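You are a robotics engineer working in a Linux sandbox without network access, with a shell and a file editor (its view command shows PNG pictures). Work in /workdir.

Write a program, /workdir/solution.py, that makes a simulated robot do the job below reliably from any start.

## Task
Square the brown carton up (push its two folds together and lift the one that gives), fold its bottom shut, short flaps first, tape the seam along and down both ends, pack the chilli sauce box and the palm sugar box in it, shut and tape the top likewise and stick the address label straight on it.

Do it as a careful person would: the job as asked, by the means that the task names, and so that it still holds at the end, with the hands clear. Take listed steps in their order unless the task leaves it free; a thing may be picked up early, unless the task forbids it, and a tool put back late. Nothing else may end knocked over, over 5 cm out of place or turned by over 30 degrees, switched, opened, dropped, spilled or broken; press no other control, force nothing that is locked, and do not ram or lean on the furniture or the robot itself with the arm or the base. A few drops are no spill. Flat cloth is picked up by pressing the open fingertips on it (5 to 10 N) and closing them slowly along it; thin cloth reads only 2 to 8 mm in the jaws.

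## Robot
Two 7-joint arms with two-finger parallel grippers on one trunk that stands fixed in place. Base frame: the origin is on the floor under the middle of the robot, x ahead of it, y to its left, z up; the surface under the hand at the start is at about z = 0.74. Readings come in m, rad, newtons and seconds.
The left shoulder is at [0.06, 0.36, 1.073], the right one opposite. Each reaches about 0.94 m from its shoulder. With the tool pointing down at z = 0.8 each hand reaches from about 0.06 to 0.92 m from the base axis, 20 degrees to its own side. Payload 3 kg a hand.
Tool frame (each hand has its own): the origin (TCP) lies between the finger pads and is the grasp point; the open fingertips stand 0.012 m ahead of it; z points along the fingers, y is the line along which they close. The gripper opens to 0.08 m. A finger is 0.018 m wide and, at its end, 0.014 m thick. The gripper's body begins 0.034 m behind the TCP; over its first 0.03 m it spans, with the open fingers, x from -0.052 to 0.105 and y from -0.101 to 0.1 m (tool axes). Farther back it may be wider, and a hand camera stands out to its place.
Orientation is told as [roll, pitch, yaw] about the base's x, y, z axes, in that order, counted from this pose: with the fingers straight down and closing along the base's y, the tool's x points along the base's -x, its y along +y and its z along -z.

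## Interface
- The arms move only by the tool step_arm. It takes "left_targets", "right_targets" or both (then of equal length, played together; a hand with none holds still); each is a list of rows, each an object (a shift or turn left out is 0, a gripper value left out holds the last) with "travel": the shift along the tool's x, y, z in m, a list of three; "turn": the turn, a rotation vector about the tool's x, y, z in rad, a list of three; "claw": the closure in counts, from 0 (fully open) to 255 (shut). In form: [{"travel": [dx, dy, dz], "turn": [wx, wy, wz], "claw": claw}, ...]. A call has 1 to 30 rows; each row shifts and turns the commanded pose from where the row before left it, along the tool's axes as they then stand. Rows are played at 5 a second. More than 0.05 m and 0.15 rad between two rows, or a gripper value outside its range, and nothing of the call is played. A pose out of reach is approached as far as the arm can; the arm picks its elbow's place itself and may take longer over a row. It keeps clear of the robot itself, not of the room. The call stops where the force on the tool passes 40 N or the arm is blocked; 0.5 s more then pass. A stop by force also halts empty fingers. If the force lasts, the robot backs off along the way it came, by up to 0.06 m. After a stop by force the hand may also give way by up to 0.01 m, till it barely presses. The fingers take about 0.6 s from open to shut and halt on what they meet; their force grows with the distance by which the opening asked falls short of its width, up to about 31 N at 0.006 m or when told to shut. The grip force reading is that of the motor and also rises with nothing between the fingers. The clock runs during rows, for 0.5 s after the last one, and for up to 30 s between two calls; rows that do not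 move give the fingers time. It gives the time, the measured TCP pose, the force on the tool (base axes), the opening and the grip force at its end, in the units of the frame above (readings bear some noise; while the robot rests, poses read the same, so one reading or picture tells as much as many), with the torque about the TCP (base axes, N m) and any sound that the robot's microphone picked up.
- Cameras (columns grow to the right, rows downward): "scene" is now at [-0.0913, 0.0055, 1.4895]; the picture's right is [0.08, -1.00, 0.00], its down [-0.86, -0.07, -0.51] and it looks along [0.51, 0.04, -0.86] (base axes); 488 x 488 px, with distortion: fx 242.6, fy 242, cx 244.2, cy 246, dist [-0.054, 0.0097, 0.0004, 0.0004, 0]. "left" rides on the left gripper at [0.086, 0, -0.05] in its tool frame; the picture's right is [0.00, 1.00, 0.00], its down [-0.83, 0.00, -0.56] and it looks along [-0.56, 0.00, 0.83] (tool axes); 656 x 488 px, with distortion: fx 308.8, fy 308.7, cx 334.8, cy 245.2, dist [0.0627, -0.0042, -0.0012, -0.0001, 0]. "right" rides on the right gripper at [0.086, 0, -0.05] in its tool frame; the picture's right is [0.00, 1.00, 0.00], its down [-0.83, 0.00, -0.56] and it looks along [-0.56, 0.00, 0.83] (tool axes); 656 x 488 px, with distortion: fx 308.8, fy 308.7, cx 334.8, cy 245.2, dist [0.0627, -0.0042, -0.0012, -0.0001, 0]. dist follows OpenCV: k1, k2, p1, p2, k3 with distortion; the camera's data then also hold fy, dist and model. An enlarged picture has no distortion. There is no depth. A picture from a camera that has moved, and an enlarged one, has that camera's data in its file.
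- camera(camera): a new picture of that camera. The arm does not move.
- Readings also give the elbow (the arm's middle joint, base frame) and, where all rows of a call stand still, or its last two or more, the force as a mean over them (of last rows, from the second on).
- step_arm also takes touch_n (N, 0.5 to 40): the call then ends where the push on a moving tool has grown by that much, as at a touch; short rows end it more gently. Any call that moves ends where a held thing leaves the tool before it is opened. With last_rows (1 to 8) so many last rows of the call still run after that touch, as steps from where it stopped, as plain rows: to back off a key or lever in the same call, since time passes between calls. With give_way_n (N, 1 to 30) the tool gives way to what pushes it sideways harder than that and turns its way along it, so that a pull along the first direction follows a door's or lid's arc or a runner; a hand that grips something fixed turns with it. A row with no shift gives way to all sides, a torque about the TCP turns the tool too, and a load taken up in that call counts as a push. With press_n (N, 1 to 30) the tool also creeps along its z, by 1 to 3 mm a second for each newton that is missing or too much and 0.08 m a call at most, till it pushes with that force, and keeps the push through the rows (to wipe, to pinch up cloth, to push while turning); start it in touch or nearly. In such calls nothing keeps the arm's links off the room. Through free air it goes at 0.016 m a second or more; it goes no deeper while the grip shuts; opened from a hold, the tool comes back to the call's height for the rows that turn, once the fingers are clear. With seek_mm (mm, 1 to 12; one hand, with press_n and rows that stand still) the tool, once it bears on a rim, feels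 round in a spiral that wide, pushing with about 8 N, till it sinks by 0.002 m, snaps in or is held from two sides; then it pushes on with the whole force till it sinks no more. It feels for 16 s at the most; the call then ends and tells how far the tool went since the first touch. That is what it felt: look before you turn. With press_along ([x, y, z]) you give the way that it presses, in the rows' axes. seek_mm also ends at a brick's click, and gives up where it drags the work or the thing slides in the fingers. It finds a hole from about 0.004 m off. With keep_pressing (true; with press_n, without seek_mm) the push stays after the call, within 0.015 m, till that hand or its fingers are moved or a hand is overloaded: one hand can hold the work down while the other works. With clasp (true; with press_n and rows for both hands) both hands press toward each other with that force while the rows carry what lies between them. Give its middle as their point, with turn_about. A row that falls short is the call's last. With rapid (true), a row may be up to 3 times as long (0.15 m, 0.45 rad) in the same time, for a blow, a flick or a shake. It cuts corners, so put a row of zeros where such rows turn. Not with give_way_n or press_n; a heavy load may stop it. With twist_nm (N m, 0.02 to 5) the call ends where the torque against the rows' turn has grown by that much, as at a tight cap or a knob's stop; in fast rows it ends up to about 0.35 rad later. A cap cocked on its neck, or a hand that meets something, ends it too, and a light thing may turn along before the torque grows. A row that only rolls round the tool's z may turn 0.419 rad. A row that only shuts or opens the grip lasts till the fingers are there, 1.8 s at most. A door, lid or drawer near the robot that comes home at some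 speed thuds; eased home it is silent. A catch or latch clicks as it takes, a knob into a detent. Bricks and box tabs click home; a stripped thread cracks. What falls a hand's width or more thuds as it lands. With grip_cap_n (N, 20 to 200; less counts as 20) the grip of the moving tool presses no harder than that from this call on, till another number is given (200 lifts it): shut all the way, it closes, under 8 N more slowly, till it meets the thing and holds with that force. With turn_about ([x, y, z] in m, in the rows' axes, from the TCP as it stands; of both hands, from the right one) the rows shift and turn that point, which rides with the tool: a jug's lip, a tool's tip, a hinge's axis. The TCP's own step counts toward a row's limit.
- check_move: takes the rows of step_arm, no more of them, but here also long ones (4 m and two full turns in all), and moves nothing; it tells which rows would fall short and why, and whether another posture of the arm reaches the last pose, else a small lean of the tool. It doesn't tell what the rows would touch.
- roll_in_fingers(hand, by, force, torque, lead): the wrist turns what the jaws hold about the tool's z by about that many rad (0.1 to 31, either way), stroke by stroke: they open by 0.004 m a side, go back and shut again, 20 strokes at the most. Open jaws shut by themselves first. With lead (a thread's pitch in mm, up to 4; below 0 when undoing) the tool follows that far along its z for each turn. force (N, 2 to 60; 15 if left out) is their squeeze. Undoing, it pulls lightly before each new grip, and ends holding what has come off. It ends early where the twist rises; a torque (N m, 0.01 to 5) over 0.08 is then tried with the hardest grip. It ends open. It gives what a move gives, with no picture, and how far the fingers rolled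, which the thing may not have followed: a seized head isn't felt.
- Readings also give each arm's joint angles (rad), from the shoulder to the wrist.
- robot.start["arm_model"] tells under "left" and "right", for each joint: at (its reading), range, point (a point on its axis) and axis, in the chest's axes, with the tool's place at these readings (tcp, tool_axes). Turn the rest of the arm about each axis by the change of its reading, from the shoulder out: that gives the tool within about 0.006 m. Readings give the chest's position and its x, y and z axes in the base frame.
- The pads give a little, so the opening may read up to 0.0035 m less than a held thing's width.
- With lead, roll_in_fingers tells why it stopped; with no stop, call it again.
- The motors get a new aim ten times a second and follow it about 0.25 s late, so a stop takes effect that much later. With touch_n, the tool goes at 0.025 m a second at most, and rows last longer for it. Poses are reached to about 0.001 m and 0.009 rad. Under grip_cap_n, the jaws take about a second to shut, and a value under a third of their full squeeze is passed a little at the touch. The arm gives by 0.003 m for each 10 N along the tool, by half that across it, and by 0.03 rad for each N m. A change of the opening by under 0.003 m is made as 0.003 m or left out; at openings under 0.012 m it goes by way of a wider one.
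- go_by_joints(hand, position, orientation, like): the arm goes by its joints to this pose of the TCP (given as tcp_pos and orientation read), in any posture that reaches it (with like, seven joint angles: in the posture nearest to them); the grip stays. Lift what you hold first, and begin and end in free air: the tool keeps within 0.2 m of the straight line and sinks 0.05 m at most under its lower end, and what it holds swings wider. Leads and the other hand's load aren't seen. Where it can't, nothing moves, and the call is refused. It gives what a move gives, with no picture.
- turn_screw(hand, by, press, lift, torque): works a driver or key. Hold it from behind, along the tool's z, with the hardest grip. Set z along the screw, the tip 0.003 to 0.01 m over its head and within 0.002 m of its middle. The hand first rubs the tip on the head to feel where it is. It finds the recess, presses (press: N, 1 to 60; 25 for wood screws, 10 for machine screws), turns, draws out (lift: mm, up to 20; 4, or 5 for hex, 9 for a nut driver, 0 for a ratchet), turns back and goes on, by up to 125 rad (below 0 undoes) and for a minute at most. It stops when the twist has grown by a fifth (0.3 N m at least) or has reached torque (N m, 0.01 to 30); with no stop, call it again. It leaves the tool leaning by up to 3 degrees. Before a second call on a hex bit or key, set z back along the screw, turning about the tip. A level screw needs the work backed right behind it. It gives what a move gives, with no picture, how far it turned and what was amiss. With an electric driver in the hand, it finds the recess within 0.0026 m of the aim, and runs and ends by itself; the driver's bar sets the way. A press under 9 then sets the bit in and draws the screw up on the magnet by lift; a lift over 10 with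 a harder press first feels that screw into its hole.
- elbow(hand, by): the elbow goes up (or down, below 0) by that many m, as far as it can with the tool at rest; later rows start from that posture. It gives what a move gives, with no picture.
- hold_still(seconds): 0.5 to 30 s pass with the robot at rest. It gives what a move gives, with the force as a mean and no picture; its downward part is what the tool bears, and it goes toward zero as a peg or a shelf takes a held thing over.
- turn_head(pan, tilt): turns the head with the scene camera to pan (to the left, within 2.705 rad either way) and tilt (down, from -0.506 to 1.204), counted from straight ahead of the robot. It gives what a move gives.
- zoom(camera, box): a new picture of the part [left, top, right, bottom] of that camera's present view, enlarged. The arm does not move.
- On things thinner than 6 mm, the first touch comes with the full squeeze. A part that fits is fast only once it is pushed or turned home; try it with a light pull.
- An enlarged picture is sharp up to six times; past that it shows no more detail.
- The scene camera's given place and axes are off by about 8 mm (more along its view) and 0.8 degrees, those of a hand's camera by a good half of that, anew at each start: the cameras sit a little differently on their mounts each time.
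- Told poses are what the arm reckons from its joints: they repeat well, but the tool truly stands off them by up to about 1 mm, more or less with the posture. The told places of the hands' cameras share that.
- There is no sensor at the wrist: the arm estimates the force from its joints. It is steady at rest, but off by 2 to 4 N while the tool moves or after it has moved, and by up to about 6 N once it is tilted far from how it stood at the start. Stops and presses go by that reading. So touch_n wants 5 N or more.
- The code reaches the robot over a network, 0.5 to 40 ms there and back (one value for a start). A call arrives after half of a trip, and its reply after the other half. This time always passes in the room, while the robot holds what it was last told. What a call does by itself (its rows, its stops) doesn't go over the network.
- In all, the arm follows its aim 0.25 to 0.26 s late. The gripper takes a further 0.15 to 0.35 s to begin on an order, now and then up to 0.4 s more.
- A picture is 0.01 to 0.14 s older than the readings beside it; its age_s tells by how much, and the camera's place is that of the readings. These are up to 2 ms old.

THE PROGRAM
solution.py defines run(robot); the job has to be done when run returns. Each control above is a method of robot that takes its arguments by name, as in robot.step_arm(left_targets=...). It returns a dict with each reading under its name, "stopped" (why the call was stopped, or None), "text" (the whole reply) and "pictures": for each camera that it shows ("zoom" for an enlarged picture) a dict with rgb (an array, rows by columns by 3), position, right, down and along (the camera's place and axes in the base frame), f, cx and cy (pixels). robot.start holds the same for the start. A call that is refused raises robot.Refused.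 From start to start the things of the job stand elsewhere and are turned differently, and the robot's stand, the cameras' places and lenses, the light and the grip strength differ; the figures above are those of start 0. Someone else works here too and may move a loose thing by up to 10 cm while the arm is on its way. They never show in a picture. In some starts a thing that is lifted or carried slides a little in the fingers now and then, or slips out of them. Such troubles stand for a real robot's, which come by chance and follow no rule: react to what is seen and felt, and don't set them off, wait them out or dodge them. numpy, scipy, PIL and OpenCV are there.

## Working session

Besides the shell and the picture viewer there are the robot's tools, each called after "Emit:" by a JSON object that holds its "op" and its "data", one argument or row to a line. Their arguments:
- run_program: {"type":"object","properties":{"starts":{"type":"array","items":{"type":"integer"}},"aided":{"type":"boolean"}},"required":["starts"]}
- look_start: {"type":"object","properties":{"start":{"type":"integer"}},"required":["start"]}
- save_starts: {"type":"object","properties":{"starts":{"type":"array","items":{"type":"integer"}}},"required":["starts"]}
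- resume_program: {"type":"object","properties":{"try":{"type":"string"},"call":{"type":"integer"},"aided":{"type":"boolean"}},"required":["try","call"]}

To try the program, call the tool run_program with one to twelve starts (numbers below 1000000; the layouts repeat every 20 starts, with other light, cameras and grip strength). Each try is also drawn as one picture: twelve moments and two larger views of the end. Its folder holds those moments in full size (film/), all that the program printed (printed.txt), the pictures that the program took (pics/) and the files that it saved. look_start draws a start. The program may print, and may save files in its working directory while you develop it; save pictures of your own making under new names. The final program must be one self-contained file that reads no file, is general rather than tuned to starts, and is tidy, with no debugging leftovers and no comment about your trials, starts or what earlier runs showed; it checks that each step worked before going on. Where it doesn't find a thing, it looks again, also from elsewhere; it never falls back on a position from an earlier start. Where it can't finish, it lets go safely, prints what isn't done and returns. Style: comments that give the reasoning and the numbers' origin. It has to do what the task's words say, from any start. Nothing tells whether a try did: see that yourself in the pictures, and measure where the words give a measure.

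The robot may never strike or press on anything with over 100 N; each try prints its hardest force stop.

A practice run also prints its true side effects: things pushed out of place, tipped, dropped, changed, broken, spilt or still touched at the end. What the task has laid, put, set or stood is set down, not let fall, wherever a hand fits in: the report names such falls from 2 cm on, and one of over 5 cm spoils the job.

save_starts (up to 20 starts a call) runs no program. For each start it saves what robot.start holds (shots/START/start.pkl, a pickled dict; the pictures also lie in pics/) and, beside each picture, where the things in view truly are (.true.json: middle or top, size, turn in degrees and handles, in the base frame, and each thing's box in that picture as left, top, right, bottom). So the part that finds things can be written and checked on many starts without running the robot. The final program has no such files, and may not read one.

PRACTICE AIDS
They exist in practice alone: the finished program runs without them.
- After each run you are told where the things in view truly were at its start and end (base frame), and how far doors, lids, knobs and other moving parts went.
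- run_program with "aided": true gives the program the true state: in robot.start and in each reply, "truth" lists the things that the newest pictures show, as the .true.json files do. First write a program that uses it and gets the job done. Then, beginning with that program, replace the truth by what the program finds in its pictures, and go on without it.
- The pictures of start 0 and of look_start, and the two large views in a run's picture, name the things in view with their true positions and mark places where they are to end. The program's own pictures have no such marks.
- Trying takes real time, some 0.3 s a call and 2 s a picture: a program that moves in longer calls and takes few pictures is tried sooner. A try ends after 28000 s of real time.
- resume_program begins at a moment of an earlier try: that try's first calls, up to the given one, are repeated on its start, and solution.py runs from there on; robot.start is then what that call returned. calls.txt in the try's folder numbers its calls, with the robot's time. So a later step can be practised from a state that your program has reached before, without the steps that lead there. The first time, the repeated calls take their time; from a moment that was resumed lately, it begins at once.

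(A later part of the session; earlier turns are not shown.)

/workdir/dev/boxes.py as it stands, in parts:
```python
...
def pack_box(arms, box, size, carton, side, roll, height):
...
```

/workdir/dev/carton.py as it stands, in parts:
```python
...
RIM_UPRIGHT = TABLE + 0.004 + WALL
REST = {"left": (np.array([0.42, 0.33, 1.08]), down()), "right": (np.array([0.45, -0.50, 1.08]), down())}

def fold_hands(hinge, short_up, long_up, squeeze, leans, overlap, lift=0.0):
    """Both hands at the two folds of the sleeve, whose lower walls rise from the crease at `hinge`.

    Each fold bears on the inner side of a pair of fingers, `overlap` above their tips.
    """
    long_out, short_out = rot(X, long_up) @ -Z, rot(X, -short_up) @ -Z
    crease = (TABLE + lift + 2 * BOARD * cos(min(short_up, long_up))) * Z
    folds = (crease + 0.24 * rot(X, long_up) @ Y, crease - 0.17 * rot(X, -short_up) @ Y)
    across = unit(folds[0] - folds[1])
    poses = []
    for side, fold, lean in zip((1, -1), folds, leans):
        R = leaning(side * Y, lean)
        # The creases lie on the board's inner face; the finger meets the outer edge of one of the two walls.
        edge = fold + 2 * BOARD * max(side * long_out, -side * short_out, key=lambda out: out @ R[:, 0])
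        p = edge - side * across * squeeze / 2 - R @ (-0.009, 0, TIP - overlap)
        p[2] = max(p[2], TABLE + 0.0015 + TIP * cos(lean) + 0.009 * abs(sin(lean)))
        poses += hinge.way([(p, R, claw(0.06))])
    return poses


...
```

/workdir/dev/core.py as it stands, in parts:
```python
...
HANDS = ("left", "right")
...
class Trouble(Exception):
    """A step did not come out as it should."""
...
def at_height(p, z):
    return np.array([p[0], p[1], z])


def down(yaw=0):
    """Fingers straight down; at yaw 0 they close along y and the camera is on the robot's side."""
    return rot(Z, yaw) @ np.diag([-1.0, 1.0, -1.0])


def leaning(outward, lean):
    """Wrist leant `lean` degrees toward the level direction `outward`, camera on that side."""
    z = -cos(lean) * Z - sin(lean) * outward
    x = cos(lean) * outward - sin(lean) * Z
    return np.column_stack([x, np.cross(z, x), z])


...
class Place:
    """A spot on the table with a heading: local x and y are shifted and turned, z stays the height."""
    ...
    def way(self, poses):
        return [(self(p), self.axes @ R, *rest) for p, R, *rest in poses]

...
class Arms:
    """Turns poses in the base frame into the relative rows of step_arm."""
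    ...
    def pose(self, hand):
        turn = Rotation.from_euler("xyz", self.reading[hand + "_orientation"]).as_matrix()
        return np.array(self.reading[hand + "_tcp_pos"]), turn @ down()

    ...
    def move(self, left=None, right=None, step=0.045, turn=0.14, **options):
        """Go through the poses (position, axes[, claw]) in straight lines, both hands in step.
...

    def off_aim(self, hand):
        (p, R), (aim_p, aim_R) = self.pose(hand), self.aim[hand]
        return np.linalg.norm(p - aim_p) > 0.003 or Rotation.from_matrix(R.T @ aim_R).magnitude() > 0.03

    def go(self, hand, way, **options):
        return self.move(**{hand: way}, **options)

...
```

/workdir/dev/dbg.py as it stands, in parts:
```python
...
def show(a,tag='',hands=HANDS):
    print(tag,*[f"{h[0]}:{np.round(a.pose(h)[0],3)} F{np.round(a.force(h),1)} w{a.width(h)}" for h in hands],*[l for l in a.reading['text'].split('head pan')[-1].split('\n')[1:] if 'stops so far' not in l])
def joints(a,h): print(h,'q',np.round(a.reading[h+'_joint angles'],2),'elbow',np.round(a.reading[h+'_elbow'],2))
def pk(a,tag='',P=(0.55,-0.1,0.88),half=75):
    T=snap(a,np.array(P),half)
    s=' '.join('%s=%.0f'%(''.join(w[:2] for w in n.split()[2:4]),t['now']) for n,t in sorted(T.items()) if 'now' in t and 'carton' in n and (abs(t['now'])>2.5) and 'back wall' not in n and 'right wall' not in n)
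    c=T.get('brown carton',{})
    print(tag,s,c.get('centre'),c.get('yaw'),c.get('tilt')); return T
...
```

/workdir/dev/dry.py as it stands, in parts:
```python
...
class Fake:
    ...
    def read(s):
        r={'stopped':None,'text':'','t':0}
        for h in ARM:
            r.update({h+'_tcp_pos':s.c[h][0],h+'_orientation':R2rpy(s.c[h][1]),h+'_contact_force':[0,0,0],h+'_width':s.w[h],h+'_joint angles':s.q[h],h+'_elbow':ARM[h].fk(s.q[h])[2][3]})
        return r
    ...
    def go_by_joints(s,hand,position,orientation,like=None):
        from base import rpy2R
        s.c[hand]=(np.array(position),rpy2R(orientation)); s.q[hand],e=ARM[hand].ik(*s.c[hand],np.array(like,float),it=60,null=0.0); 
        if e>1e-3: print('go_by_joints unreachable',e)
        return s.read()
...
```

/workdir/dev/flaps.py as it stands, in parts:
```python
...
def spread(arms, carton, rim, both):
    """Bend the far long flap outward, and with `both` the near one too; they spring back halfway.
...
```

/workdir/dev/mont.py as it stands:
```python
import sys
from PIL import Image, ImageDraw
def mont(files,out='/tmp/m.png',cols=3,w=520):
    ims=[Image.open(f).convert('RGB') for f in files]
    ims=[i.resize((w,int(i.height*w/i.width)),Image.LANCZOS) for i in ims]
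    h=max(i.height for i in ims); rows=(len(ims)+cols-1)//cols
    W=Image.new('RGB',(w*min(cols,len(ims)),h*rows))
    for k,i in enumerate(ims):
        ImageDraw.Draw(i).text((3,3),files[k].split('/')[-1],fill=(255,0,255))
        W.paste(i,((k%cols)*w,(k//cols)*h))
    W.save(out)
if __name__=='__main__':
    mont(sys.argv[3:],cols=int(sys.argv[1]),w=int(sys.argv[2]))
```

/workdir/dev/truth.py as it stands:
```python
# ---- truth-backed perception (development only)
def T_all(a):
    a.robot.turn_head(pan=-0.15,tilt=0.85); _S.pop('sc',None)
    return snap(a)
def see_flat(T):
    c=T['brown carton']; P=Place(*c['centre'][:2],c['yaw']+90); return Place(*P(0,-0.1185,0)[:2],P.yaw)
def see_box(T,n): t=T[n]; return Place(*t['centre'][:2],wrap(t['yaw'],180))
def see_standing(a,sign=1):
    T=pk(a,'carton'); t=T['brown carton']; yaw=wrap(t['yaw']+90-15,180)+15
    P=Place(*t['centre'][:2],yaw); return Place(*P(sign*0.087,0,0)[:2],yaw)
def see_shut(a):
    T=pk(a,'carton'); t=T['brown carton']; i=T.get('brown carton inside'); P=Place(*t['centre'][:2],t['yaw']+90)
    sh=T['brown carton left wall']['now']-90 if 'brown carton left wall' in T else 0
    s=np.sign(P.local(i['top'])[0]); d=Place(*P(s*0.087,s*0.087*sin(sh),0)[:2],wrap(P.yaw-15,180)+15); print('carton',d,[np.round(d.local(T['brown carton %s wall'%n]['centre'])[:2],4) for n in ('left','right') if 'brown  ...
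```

Emit:
{"op": "resume_program", "data": {
  "try": "062_start21",
  "call": 150,
  "aided": true
}}

```text
start 21: the program ran to its end; ended at 317 s after 47 calls; force stops 1, the hardest at 40 N; side effects: none; picture: runs/063_start21/film.png
truly, at the start (base frame, m): brown carton middle [0.568, -0.043, 0.742], turned -82.0 degrees; chilli sauce box middle [0.486, 0.154, 0.775], turned 1.0 degrees; brown carton inside top [0.524, -0.049, 0.828], turned -82.0 degrees; palm sugar box middle [0.529, 0.325, 0.765], turned 56.0 degrees; address label middle [0.673, 0.227, 0.815], turned -98.0 degrees; label feeder middle [0.699, 0.223, 0.777], turned -98.0 degrees; brown carton back wall middle [0.592, -0.211, 0.752], turned to 178.0 degrees (shut 90.0, open 0.0); brown carton back top flap middle [0.685, -0.198, 0.752], turned to 0.0 degrees (shut 90.0, open 0.0); brown carton front top flap middle [0.661, -0.029, 0.742], turned to 0.0 degrees (shut 90.0, open 0.0); brown carton left wall middle [0.564, -0.008, 0.749], turned to 2.0 degrees (shut 90.0, open 0.0); brown carton left top flap middle [0.653, 0.005, 0.749], turned to 0.0 degrees (shut 90.0, open 0.0); brown carton back bottom flap middle [0.499, -0.224, 0.752], turned to 0.0 degrees (shut 90.0, open 0.0); leaflet middle [0.899, -0.094, 0.873], turned -103.0 degrees; brown carton front bottom flap middle [0.476, -0.056, 0.742], turned to 0.0 degrees (shut 90.0, open 0.0); brown carton left bottom flap middle [0.474, -0.02, 0.749], turned to 0.0 degrees (shut 90.0, open 0.0); jar lid middle [0.615, 0.67, 0.755], turned -90.0 degrees
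truly, at the end (base frame, m): brown carton middle [0.447, -0.103, 0.792], turned 103.0 degrees; chilli sauce box middle [0.52, 0.426, 0.775], turned 0.0 degrees; brown carton inside top [0.531, -0.083, 0.748], turned 103.0 degrees; palm sugar box middle [0.529, 0.325, 0.765], turned 56.0 degrees; address label middle [0.673, 0.227, 0.815], turned -98.0 degrees; brown carton right top flap middle [0.503, 0.039, 0.882], turned to 0.0 degrees (shut 90.0, open 0.0); brown carton left top flap middle [0.559, -0.198, 0.882], turned to 0.0 degrees (shut 90.0, open 0.0); brown carton right wall middle [0.503, 0.039, 0.792], turned to 87.7 degrees (shut 90.0, open 0.0); brown carton left wall middle [0.559, -0.198, 0.792], turned to 87.7 degrees (shut 90.0, open 0.0); brown carton back top flap middle [0.614, -0.057, 0.886], turned to 0.8 degrees (shut 90.0, open 0.0); brown carton front top flap middle [0.447, -0.103, 0.886], turned to 0.6 degrees (shut 90.0, open 0.0); brown carton right bottom flap middle [0.514, -0.003, 0.745], turned to 89.7 degrees (shut 90.0, open 0.0); brown carton left bottom flap middle [0.547, -0.157, 0.745], turned to 89.7 degrees (shut 90.0, open 0.0); label feeder middle [0.699, 0.223, 0.777], turned -98.0 degrees; brown carton back wall middle [0.614, -0.057, 0.792], turned to 92.3 degrees (shut 90.0, open 0.0); red tape gun middle [0.698, -0.485, 0.769], turned 22.0 degrees
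truly, parts that move: brown carton back wall turns from 90 (shut) to 0 (open) degrees: 178 at the start, 92.3 to 178 on the way, 92.3 at the end; brown carton back top flap turns from 90 (shut) to 0 (open) degrees: 0 at the start, 0 to 1.3 on the way, 0.8 at the end; brown carton front top flap turns from 90 (shut) to 0 (open) degrees: 0 at the start, -2 to 1.3 on the way, 0.6 at the end; brown carton left wall turns from 90 (shut) to 0 (open) degrees: 2 at the start, 2 to 87.8 on the way, 87.7 at the end; brown carton left top flap turns from 90 (shut) to 0 (open) degrees: 0 at the start, 0 to 0 on the way, 0 at the end; brown carton back bottom flap turns from 90 (shut) to 0 (open) degrees: 0 at the start, 0 to 90.3 on the way, 90 at the end; brown carton front bottom flap turns from 90 (shut) to 0 (open) degrees: 0 at the start, 0 to 90.3 on the way, 90 at the end; brown carton left bottom flap turns from 90 (shut) to 0 (open) degrees: 0 at the start, 0 to 90 on the way, 89.7 at the end
carton babo=90 frbo=90 lebo=90 lewa=88 ribo=90 [0.612, -0.063, 0.876] 104.0 90
carton (0.5267, -0.0807, 14.0 deg) [array([-0.0002, -0.1219]), array([0.0006, 0.1211])]
gripped slant 43.0 handle in tool [0.0008 0.0002 0.007 ] F [-0.7 -3.4  2. ] w 0.0221
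up slant 44.5 handle in tool [0.0003 0.0005 0.0072] F [-0.3 -1.9 -2.3] w 0.0221
right q [-1.89  0.86  1.47  2.37 -1.27  0.21 -2.91] elbow [ 0.06 -0.62  1.27]
right q [-1.83  1.56  1.41  2.34 -0.62  0.49 -3.1 ] elbow [ 0.06 -0.69  1.06]
rip at -0.1360 r:[ 0.609 -0.434  0.973] F[-0.4 -9.1 -3.8] w0.0221 heard: rip
on top r:[ 0.552 -0.203  1.182] F[ 0.9 -2.2  3.9] w0.0218 heard: snap, rip
-0.06 r:[ 0.54  -0.154  1.182] F[ 0.6 -1.9  4.1] w0.0218 heard: rip
off r:[ 0.589 -0.348  1.199] F[-0.2 -1.  -3.3] w0.0218 heard: snap
carton babo=90 frbo=90 lebo=90 lewa=88 ribo=90 [0.612, -0.063, 0.876] 104.0 90
carton (0.5267, -0.0807, 14.0 deg) [array([-0.0002, -0.1219]), array([0.0008, 0.1221])]
left q [ 1.62 -1.49 -1.61  2.64  0.1   0.73 -0.12] elbow [0.16 0.67 1.1 ]
right q [-0.94  0.83  0.89  1.65  0.51  2.06 -0.62] elbow [ 0.27 -0.54  1.25]
clasp l:[0.447 0.038 0.877] F[-2.2  7.3  0.1] w0.0449 r:[ 0.511 -0.226  0.878] F[  3.6 -12.4  -0.9] w0.0446
turned l:[0.535 0.062 0.893] F[-2.5  5.3  0.1] w0.0451 r:[ 0.605 -0.201  0.894] F[  2.8 -11.7  -1.7] w0.0451
air babo=90 frbo=90 lebo=90 lewa=88 ribo=90 [0.57, -0.073, 0.756] 105.0 1
down l:[0.536 0.062 0.878] F[-2.4  6.3  0.5] w0.0449 r:[ 0.605 -0.201  0.88 ] F[  2.2 -10.5   1.7] w0.0449
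clasp l:[0.511 0.056 0.869] F[-1.9  9.1  1.6] w0.0449 r:[ 0.58  -0.209  0.87 ] F[  1.5 -14.1  -0.6] w0.0446
turned l:[0.536 0.064 0.838] F[-1.2  3.9 -1.3] w0.0451 r:[ 0.604 -0.203  0.838] F[ 0.2 -9.5 -1.3] w0.0451
air babo=90 frbo=90 lebo=90 lewa=88 ribo=90 [0.451, -0.103, 0.794] 103.0 84
down l:[0.536 0.065 0.822] F[-0.9  3.  -0.2] w0.0449 r:[ 0.605 -0.203  0.824] F[  1.1 -10.    0.9] w0.0451
TROUBLE left hand out of reach, approached as far as the arm can: row 8 (row 8: joint 5, 6 at its end (1 is at the shoulder); short by 0.004 m and 0.122 rad) [567, 582, 154]
 l:[0.504 0.145 1.032] F[-1.1 -0.5  0.7] w0.0449 r:[ 0.62  -0.291  1.037] F[ 0.  -5.1 -1.3] w0.0451
left q [ 2.05 -1.15 -1.55  2.05  2.85 -0.57 -1.21] elbow [0.27 0.58 1.2 ]
right q [-0.7   0.49  0.66  1.72  0.55  1.57  0.72] elbow [ 0.25 -0.45  1.32]
```

```bash
cd /workdir; grep -n -i "stop" runs/063_start21/calls.txt runs/063_start21/printed.txt | cut -c1-200; sed -n '150,200p' runs/063_start21/calls.txt | awk '{printf "%s:%s:%s ",$1,$2,substr($4,1,4)}'; rm -f /tmp/m.png; python3 dev/mont.py 3 440 $(ls runs/063_start21/pics/*zoom.png | tail -3)
```

```text
150:232.2:zoom 151:232.3:came 152:232.3:zoom 153:233.7:step 154:234.8:step 155:238.5:step 156:240.0:step 157:241.4:step 158:241.4:zoom 159:241.4:came 160:248.0:step 161:249.7:step 162:249.7:zoom 163:249.7:came 164:252.3:step 165:254.0:step 166:254.8:step 167:255.5:step 168:256.2:step 169:256.9:step 170:259.7:step 171:264.6:step 172:265.7:step 173:267.5:step 174:270.0:step 175:276.5:step 176:279.9:step 177:281.0:step 178:283.5:step 179:284.6:step 180:284.7:zoom 181:287.9:step 182:290.1:step 183:292.4:step 184:293.7:step 185:297.7:step 186:297.7:zoom 187:299.4:step 188:301.4:step 189:303.1:step 190:304.8:step 191:306.4:step 192:307.7:step 193:311.0:step 194:311.0:zoom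 195:312.8:step 196:314.7:step 197:317.0:step 
```

View /tmp/m.png

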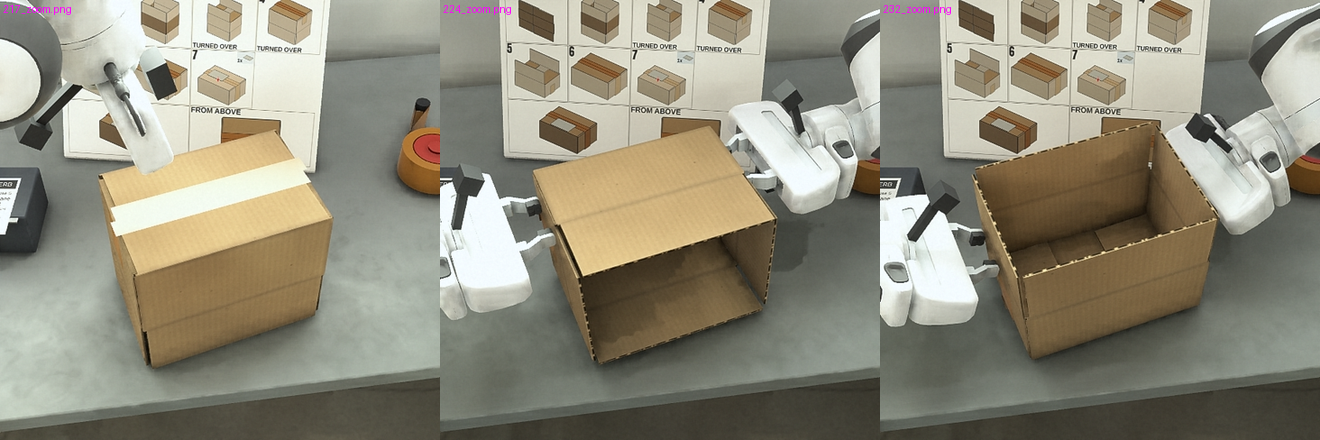

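```bash
cd /workdir/dev; cat > /tmp/r.py <<'E'
class Spy:
    def __init__(s,r): s.r=r; s.start=r.start; s.Refused=r.Refused; s.n=0; s.last=''
    def __getattr__(s,k):
        f=getattr(s.r,k)
        def g(**kw):
            o=f(**kw); s.n+=1
            l=[x for x in o.get('text','').splitlines() if 'stops so far' in x]
            if o.get('stopped') or (l and l[0]!=s.last and ': 0' not in l[0]):
                import traceback
                print('SPY',s.n,k,o.get('stopped'),l,[(f.name,f.lineno) for f in traceback.extract_stack() if 'solution' in f.filename or '<' in f.filename][-4:-1])
            if l: s.last=l[0]
            return o
        return g
def run(robot):
    a=Arms(Spy(robot))
    try: job(a)
    except Trouble as e:
        import traceback
        print('TROUBLE',e,[(f.name,f.lineno) for f in traceback.extract_tb(e.__traceback__)][1:]); show(a); joints(a,'left'); joints(a,'right')
E
cat > /tmp/x.py <<'E'
def job(a):
    work=Place(0.53,-0.08,15); top=0.849; gun=Place(0.695,-0.485,22)
    a.move(*[work.way([(np.array([0,s*0.22,0.93]),leaning(s*Y,70)),(np.array([0,s*0.25,1.05]),leaning(s*Y,30))]) for s in (1,-1)])
    c=see_shut(a)
    spread(a,c,RIM_UPRIGHT,True); pk(a)
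    a.go('right',REST['right']); a.go('left',(np.array([0.45,0.3,1.1]),down(-45))); T=T_all(a); c=see_shut(a)
    pack_box(a,see_box(T,'chilli sauce box'),(0.165,0.055,0.07),c,1,18,0.8205)
    a.go('left',(np.array([0.45,0.3,1.1]),down(-45))); c=see_shut(a)
    pack_box(a,see_box(T,'palm sugar box'),(0.14,0.052,0.05),c,-1,9,0.803)
    a.go('left',(np.array([0.45,0.3,1.1]),down(-45))); c=see_shut(a)
E
./mk.sh core.py dbg.py truth.py boxes.py carton.py flaps.py gun.py /tmp/r.py /tmp/x.py
```

```text
597 /workdir/solution.py
```

Emit:
{"op": "resume_program", "data": {
  "try": "063_start21",
  "call": 196,
  "aided": true
}}

```text
start 21: the program ran to its end; ended at 320 s after 1 calls; force stops 0; side effects: none; picture: runs/064_start21/film.png
truly, at the start (base frame, m): brown carton middle [0.568, -0.043, 0.742], turned -82.0 degrees; chilli sauce box middle [0.486, 0.154, 0.775], turned 1.0 degrees; brown carton inside top [0.524, -0.049, 0.828], turned -82.0 degrees; palm sugar box middle [0.529, 0.325, 0.765], turned 56.0 degrees; address label middle [0.673, 0.227, 0.815], turned -98.0 degrees; label feeder middle [0.699, 0.223, 0.777], turned -98.0 degrees; brown carton back wall middle [0.592, -0.211, 0.752], turned to 178.0 degrees (shut 90.0, open 0.0); brown carton back top flap middle [0.685, -0.198, 0.752], turned to 0.0 degrees (shut 90.0, open 0.0); brown carton front top flap middle [0.661, -0.029, 0.742], turned to 0.0 degrees (shut 90.0, open 0.0); brown carton left wall middle [0.564, -0.008, 0.749], turned to 2.0 degrees (shut 90.0, open 0.0); brown carton left top flap middle [0.653, 0.005, 0.749], turned to 0.0 degrees (shut 90.0, open 0.0); brown carton back bottom flap middle [0.499, -0.224, 0.752], turned to 0.0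 degrees (shut 90.0, open 0.0); leaflet middle [0.899, -0.094, 0.873], turned -103.0 degrees; brown carton front bottom flap middle [0.476, -0.056, 0.742], turned to 0.0 degrees (shut 90.0, open 0.0); brown carton left bottom flap middle [0.474, -0.02, 0.749], turned to 0.0 degrees (shut 90.0, open 0.0); jar lid middle [0.615, 0.67, 0.755], turned -90.0 degrees
truly, at the end (base frame, m): brown carton middle [0.446, -0.104, 0.792], turned 104.0 degrees; chilli sauce box middle [0.52, 0.426, 0.775], turned 0.0 degrees; palm sugar box middle [0.529, 0.325, 0.765], turned 56.0 degrees; address label middle [0.673, 0.227, 0.815], turned -98.0 degrees; brown carton right top flap middle [0.501, 0.038, 0.882], turned to 0.0 degrees (shut 90.0, open 0.0); brown carton left top flap middle [0.559, -0.199, 0.882], turned to 0.0 degrees (shut 90.0, open 0.0); brown carton right wall middle [0.501, 0.038, 0.792], turned to 87.8 degrees (shut 90.0, open 0.0); brown carton left wall middle [0.559, -0.199, 0.792], turned to 87.8 degrees (shut 90.0, open 0.0); brown carton back top flap middle [0.613, -0.058, 0.886], turned to 0.8 degrees (shut 90.0, open 0.0); brown carton front top flap middle [0.447, -0.104, 0.886], turned to 0.7 degrees (shut 90.0, open 0.0); brown carton right bottom flap middle [0.513, -0.004, 0.745], turned to 89.7 degrees (shut 90.0, open 0.0); brown carton left bottom flap middle [0.547, -0.158, 0.745], turned to 89.7 degrees (shut 90.0, open 0.0); red tape gun middle [0.698, -0.485, 0.769], turned 22.0 degrees; brown carton back wall middle [0.614, -0.057, 0.792], turned to 92.2 degrees (shut 90.0, open 0.0); label feeder middle [0.699, 0.223, 0.777], turned -98.0 degrees; brown carton back bottom flap middle [0.572, -0.068, 0.742], turned to 90.0 degrees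 (shut 90.0, open 0.0)
truly, parts that move: brown carton back wall turns from 90 (shut) to 0 (open) degrees: 178 at the start, 92.2 to 178 on the way, 92.2 at the end; brown carton back top flap turns from 90 (shut) to 0 (open) degrees: 0 at the start, 0 to 1.3 on the way, 0.8 at the end; brown carton front top flap turns from 90 (shut) to 0 (open) degrees: 0 at the start, 0 to 0.7 on the way, 0.7 at the end; brown carton left wall turns from 90 (shut) to 0 (open) degrees: 2 at the start, 2 to 87.8 on the way, 87.8 at the end; brown carton left top flap turns from 90 (shut) to 0 (open) degrees: 0 at the start, 0 to 0 on the way, 0 at the end; brown carton back bottom flap turns from 90 (shut) to 0 (open) degrees: 0 at the start, 0 to 90.1 on the way, 90 at the end; brown carton front bottom flap turns from 90 (shut) to 0 (open) degrees: 0 at the start, 0 to 90.2 on the way, 90 at the end; brown carton left bottom flap turns from 90 (shut) to 0 (open) degrees: 0 at the start, 0 to 89.9 on the way, 89.7 at the end
SPY 1 step_arm None ['stops so far: 1, the hardest at 40 N'] [('run', 580), ('job', 588), ('move', 140)]
TROUBLE left hand out of reach, approached as far as the arm can: row 27 (row 27: joint 6, 7 at its end (1 is at the shoulder); short by 0.013 m and 0.07 rad) [('job', 588), ('move', 154)]
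 l:[0.467 0.153 1.014] F[ 0.6 -1.5 -2.3] w0.0449 r:[ 0.595 -0.316  1.028] F[-0.8 -3.1 -0.6] w0.0451
left q [ 2.01 -0.86 -1.43  2.21  2.57 -0.57 -3.64] elbow [0.23 0.53 1.29]
right q [-1.35  0.55  1.37  2.05  0.12  1.14 -1.85] elbow [ 0.18 -0.52  1.33]
```

```bash
cd /workdir; rm -f /tmp/m.png; python3 dev/mont.py 4 350 $(ls runs/064_start21/pics/*zoom.png | tail -8)
```

```text
ls: cannot access 'runs/064_start21/pics/*zoom.png': No such file or directory
Traceback (most recent call last):
  File "/workdir/dev/mont.py", line 13, in <module>
    mont(sys.argv[3:],cols=int(sys.argv[1]),w=int(sys.argv[2]))
    ~~~~^^^^^^^^^^^^^^^^^^^^^^^^^^^^^^^^^^^^^^^^^^^^^^^^^^^^^^^
  File "/workdir/dev/mont.py", line 6, in mont
    h=max(i.height for i in ims); rows=(len(ims)+cols-1)//cols
ValueError: max() iterable argument is empty
```

View /tmp/m.png

```text
The path /tmp/m.png does not exist. Please provide a valid path.
```

```bash
cd /workdir/dev; python3 - <<'E'
s=open('core.py').read()
s=s.replace('''    def off_aim(self, hand):''','''    def swing(self, hand, pose, like):
        """Go by the joints, into the posture nearest to `like`, so that what follows starts well within their range."""
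        turn = Rotation.from_matrix(pose[1] @ down().T).as_euler("xyz")
        try:
            self.reading = self.robot.go_by_joints(hand=hand, position=pose[0].tolist(), orientation=turn.tolist(), like=list(like))
        except self.robot.Refused as refusal:
            raise Trouble(str(refusal))
        self.aim[hand] = self.pose(hand)
        if self.reading["stopped"]:
            raise Trouble(self.reading["stopped"])

    def off_aim(self, hand):''')
open('core.py','w').write(s)
s=open('carton.py').read()
s=s.replace('''

def fold_hands''','''ELBOW_UP = (0, -0.1, 0, 2.4, 0, 0.85, 0)


def withdraw(arms, hands=HANDS):
    for hand in hands:
        p, R = arms.aim[hand]
        arms.go(hand, (at_height(p, max(p[2], 1.05)), R))
        arms.swing(hand, REST[hand], ELBOW_UP)


def fold_hands''',1)
open('carton.py','w').write(s)
E
cat > /tmp/x.py <<'E'
def job(a):
    work=Place(0.53,-0.08,15); top=0.849; gun=Place(0.695,-0.485,22)
    withdraw(a); joints(a,'left'); joints(a,'right'); print(a.reading['t'],a.aim['left'][0])
    c=see_shut(a)
    spread(a,c,RIM_UPRIGHT,True); pk(a)
    withdraw(a); T=T_all(a); c=see_shut(a)
    pack_box(a,see_box(T,'chilli sauce box'),(0.165,0.055,0.07),c,1,18,0.8205)
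    a.go('left',(np.array([0.45,0.3,1.1]),down(-45))); c=see_shut(a)
    pack_box(a,see_box(T,'palm sugar box'),(0.14,0.052,0.05),c,-1,9,0.803)
    a.go('left',(np.array([0.45,0.3,1.1]),down(-45))); c=see_shut(a)
E
./mk.sh core.py dbg.py truth.py boxes.py carton.py flaps.py gun.py /tmp/r.py /tmp/x.py
```

```text
616 /workdir/solution.py
```

Emit:
{"op": "resume_program", "data": {
  "try": "063_start21",
  "call": 196,
  "aided": true
}}

```text
start 21: the program crashed; ended at 325 s after 6 calls; force stops 0; side effects: none; picture: runs/065_start21/film.png
truly, at the start (base frame, m): brown carton middle [0.568, -0.043, 0.742], turned -82.0 degrees; chilli sauce box middle [0.486, 0.154, 0.775], turned 1.0 degrees; brown carton inside top [0.524, -0.049, 0.828], turned -82.0 degrees; palm sugar box middle [0.529, 0.325, 0.765], turned 56.0 degrees; address label middle [0.673, 0.227, 0.815], turned -98.0 degrees; label feeder middle [0.699, 0.223, 0.777], turned -98.0 degrees; brown carton back wall middle [0.592, -0.211, 0.752], turned to 178.0 degrees (shut 90.0, open 0.0); brown carton back top flap middle [0.685, -0.198, 0.752], turned to 0.0 degrees (shut 90.0, open 0.0); brown carton front top flap middle [0.661, -0.029, 0.742], turned to 0.0 degrees (shut 90.0, open 0.0); brown carton left wall middle [0.564, -0.008, 0.749], turned to 2.0 degrees (shut 90.0, open 0.0); brown carton left top flap middle [0.653, 0.005, 0.749], turned to 0.0 degrees (shut 90.0, open 0.0); brown carton back bottom flap middle [0.499, -0.224, 0.752], turned to 0.0 degrees (shut 90.0, open 0.0); leaflet middle [0.899, -0.094, 0.873], turned -103.0 degrees; brown carton front bottom flap middle [0.476, -0.056, 0.742], turned to 0.0 degrees (shut 90.0, open 0.0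); brown carton left bottom flap middle [0.474, -0.02, 0.749], turned to 0.0 degrees (shut 90.0, open 0.0); jar lid middle [0.615, 0.67, 0.755], turned -90.0 degrees
truly, at the end (base frame, m): brown carton middle [0.446, -0.104, 0.792], turned 104.0 degrees; chilli sauce box middle [0.52, 0.426, 0.775], turned 0.0 degrees; palm sugar box middle [0.529, 0.325, 0.765], turned 56.0 degrees; address label middle [0.673, 0.227, 0.815], turned -98.0 degrees; brown carton right top flap middle [0.501, 0.038, 0.882], turned to 0.0 degrees (shut 90.0, open 0.0); brown carton left top flap middle [0.559, -0.199, 0.882], turned to 0.0 degrees (shut 90.0, open 0.0); red tape gun middle [0.698, -0.485, 0.769], turned 22.0 degrees; brown carton right wall middle [0.501, 0.038, 0.792], turned to 87.8 degrees (shut 90.0, open 0.0); label feeder middle [0.699, 0.223, 0.777], turned -98.0 degrees; brown carton left wall middle [0.559, -0.199, 0.792], turned to 87.8 degrees (shut 90.0, open 0.0); brown carton front top flap middle [0.447, -0.104, 0.886], turned to 0.7 degrees (shut 90.0, open 0.0)
truly, parts that move: brown carton back wall turns from 90 (shut) to 0 (open) degrees: 178 at the start, 92.2 to 178 on the way, 92.2 at the end; brown carton back top flap turns from 90 (shut) to 0 (open) degrees: 0 at the start, 0 to 0.8 on the way, 0.8 at the end; brown carton front top flap turns from 90 (shut) to 0 (open) degrees: 0 at the start, 0 to 0.7 on the way, 0.7 at the end; brown carton left wall turns from 90 (shut) to 0 (open) degrees: 2 at the start, 2 to 87.8 on the way, 87.8 at the end; brown carton left top flap turns from 90 (shut) to 0 (open) degrees: 0 at the start, 0 to 0 on the way, 0 at the end; brown carton back bottom flap turns from 90 (shut) to 0 (open) degrees: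 0 at the start, 0 to 90 on the way, 90 at the end; brown carton front bottom flap turns from 90 (shut) to 0 (open) degrees: 0 at the start, 0 to 0 on the way, 0 at the end; brown carton left bottom flap turns from 90 (shut) to 0 (open) degrees: 0 at the start, 0 to 0 on the way, 0 at the end
SPY 1 step_arm None ['stops so far: 1, the hardest at 40 N'] [('withdraw', 301), ('go', 173), ('move', 140)]
left q [ 0.04 -0.59  0.03  2.62  0.02  1.12  0.06] elbow [-0.05  0.36  1.38]
right q [-0.19 -0.42 -0.15  2.47 -0.06  1.08 -0.3 ] elbow [ 0.   -0.36  1.4 ]
325.1 [0.4199 0.3308 1.0796]
carton lewa=88 [0.446, -0.104, 0.792] 104.0 90
Traceback (most recent call last):
  File "solution.py", line 599, in run
    try: job(a)
         ~~~^^^
  File "solution.py", line 608, in job
    c=see_shut(a)
  File "solution.py", line 251, in see_shut
    s=np.sign(P.local(i['top'])[0]); d=Place(*P(s*0.087,s*0.087*sin(sh),0)[:2],wrap(P.yaw-15,180)+15); print('carton',d,[np.round(d.local(T['brown carton %s wall'%n]['centre'])[:2],4) for n in ('left','right') if 'brown carton %s wall'%n in T]); return d
                      ~^^^^^^^
TypeError: 'NoneType' object is not subscriptable
```

```bash
cd /workdir; rm -f /tmp/m.png; python3 dev/mont.py 4 350 $(ls runs/065_start21/pics/*zoom.png | tail -8)
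```

```text
(no output)
```

View /tmp/m.png

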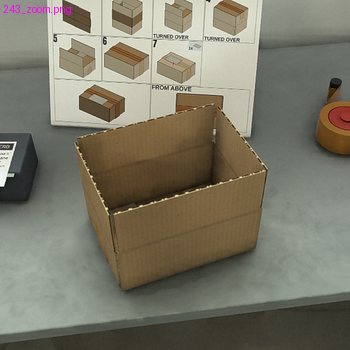

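```bash
cd /workdir/dev; python3 - <<'E'
s=open('truth.py').read()
s=s.replace("i=T.get('brown carton inside')","i=next(T[n] for n in T if n.startswith('brown carton') and n.split()[2:3] in (['left'],['right'],['back']))").replace("i['top']","i['centre']")
open('truth.py','w').write(s)
E
sed -i "s/^    withdraw(a); joints.*$//" /tmp/x.py; ./mk.sh core.py dbg.py truth.py boxes.py carton.py flaps.py gun.py /tmp/r.py /tmp/x.py
```

```text
616 /workdir/solution.py
```

Emit:
{"op": "resume_program", "data": {
  "try": "065_start21",
  "call": 200,
  "aided": true
}}

```text
start 21: the program ran to its end; ended at 394 s after 39 calls; force stops 0; side effects: none; picture: runs/066_start21/film.png
truly, at the start (base frame, m): brown carton middle [0.568, -0.043, 0.742], turned -82.0 degrees; chilli sauce box middle [0.486, 0.154, 0.775], turned 1.0 degrees; brown carton inside top [0.524, -0.049, 0.828], turned -82.0 degrees; palm sugar box middle [0.529, 0.325, 0.765], turned 56.0 degrees; address label middle [0.673, 0.227, 0.815], turned -98.0 degrees; label feeder middle [0.699, 0.223, 0.777], turned -98.0 degrees; brown carton back wall middle [0.592, -0.211, 0.752], turned to 178.0 degrees (shut 90.0, open 0.0); brown carton back top flap middle [0.685, -0.198, 0.752], turned to 0.0 degrees (shut 90.0, open 0.0); brown carton front top flap middle [0.661, -0.029, 0.742], turned to 0.0 degrees (shut 90.0, open 0.0); brown carton left wall middle [0.564, -0.008, 0.749], turned to 2.0 degrees (shut 90.0, open 0.0); brown carton left top flap middle [0.653, 0.005, 0.749], turned to 0.0 degrees (shut 90.0, open 0.0); brown carton back bottom flap middle [0.499, -0.224, 0.752], turned to 0.0 degrees (shut 90.0, open 0.0); leaflet middle [0.899, -0.094,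 0.873], turned -103.0 degrees; brown carton front bottom flap middle [0.476, -0.056, 0.742], turned to 0.0 degrees (shut 90.0, open 0.0); brown carton left bottom flap middle [0.474, -0.02, 0.749], turned to 0.0 degrees (shut 90.0, open 0.0); jar lid middle [0.615, 0.67, 0.755], turned -90.0 degrees
truly, at the end (base frame, m): brown carton middle [0.451, -0.103, 0.792], turned 104.0 degrees; chilli sauce box middle [0.594, -0.09, 0.782], turned -76.0 degrees; palm sugar box middle [0.508, -0.114, 0.772], turned 105.0 degrees; address label middle [0.673, 0.227, 0.815], turned -98.0 degrees; brown carton right top flap middle [0.505, 0.039, 0.882], turned to 0.0 degrees (shut 90.0, open 0.0); brown carton left top flap middle [0.563, -0.198, 0.882], turned to 0.0 degrees (shut 90.0, open 0.0); brown carton right wall middle [0.506, 0.039, 0.792], turned to 87.7 degrees (shut 90.0, open 0.0); red tape gun middle [0.698, -0.485, 0.769], turned 22.0 degrees; label feeder middle [0.699, 0.223, 0.777], turned -98.0 degrees; brown carton left wall middle [0.563, -0.198, 0.792], turned to 87.7 degrees (shut 90.0, open 0.0); brown carton front top flap middle [0.422, -0.11, 0.874], turned to -43.3 degrees (shut 90.0, open 0.0)
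truly, parts that move: brown carton back wall turns from 90 (shut) to 0 (open) degrees: 178 at the start, 92.2 to 178 on the way, 92.3 at the end; brown carton back top flap turns from 90 (shut) to 0 (open) degrees: 0 at the start, -87.9 to 0.8 on the way, -42.8 at the end; brown carton front top flap turns from 90 (shut) to 0 (open) degrees: 0 at the start, -88.1 to 0.7 on the way, -43.3 at the end; brown carton left wall turns from 90 (shut) to 0 (open) degrees: 2 at the start, 2 to 87.8 on the way, 87.7 at the end; brown carton left top flap turns from 90 (shut) to 0 (open) degrees: 0 at the start, 0 to 0 on the way, 0 at the end; brown carton back bottom flap turns from 90 (shut) to 0 (open) degrees: 0 at the start, 0 to 90 on the way, 90 at the end; brown carton front bottom flap turns from 90 (shut) to 0 (open) degrees: 0 at the start, 0 to 90 on the way, 90 at the end; brown carton left bottom flap turns from 90 (shut) to 0 (open) degrees: 0 at the start, 0 to 89.7 on the way, 89.7 at the end
carton lewa=88 [0.446, -0.104, 0.792] 104.0 90
carton (0.5312, -0.0862, 14.0 deg) [array([-0.0003, -0.1162]), array([0.0007, 0.1278])]
SPY 3 step_arm None ['stops so far: 1, the hardest at 40 N'] [('job', 609), ('spread', 454), ('move', 140)]
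out l:[ 0.383 -0.117  0.862] F[5.9 0.1 3. ] w0.0 r:[ 0.681 -0.053  0.862] F[-3.  -0.6  4.7] w0.0
 babo=90 bato=-88 frto=-88 lebo=90 lewa=88 ribo=90 [0.45, -0.103, 0.792] 104.0 90
 babo=90 bato=-43 frbo=90 frto=-43 lebo=90 lewa=88 ribo=90 [0.45, -0.103, 0.792] 104.0 90
carton frto=-43 lewa=88 [0.45, -0.103, 0.792] 104.0 90
carton (0.5352, -0.0852, 14.0 deg) [array([-0.0003, -0.1162]), array([0.0007, 0.1278])]
gripped l:[0.52  0.427 0.805] F[ 2.5 -1.5  0.1] w0.0552
over l:[ 0.567 -0.098  0.877] F[ 1.1 -1.1 -7. ] w0.055
down l:[ 0.568 -0.097  0.818] F[ 1.8  0.3 -3.9] w0.055
 babo=90 bato=-43 frbo=90 frto=-43 lebo=90 lewa=88 ribo=90 [0.45, -0.104, 0.792] 104.0 90
out l:[ 0.541 -0.104  1.016] F[ 3.  -1.  -1.4] w0.0629
carton frto=-43 lewa=88 [0.451, -0.103, 0.792] 104.0 90
carton (0.5363, -0.0853, 14.0 deg) [array([-0.0013, -0.1158]), array([0.0007, 0.128 ])]
gripped l:[0.529 0.326 0.785] F[-0.6 -1.1 -0.3] w0.0518
over l:[ 0.514 -0.112  0.877] F[ 2.1 -0.7 -5. ] w0.0518
down l:[ 0.514 -0.112  0.807] F[-4.1  2.5 15.3] w0.0518
 babo=90 bato=-43 frbo=90 frto=-67 lebo=90 lewa=88 ribo=90 [0.451, -0.103, 0.792] 104.0 90
out l:[ 0.541 -0.105  1.017] F[ 1.6 -1.5  0. ] w0.06
carton frto=-43 lewa=88 [0.451, -0.103, 0.792] 104.0 90
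carton (0.5363, -0.0853, 14.0 deg) [array([-0.0013, -0.1158]), array([0.0007, 0.128 ])]
```

```bash
cd /workdir; rm -f /tmp/m.png; python3 dev/mont.py 4 350 $(ls runs/066_start21/pics/*zoom.png | tail -8)
```

```text
(no output)
```

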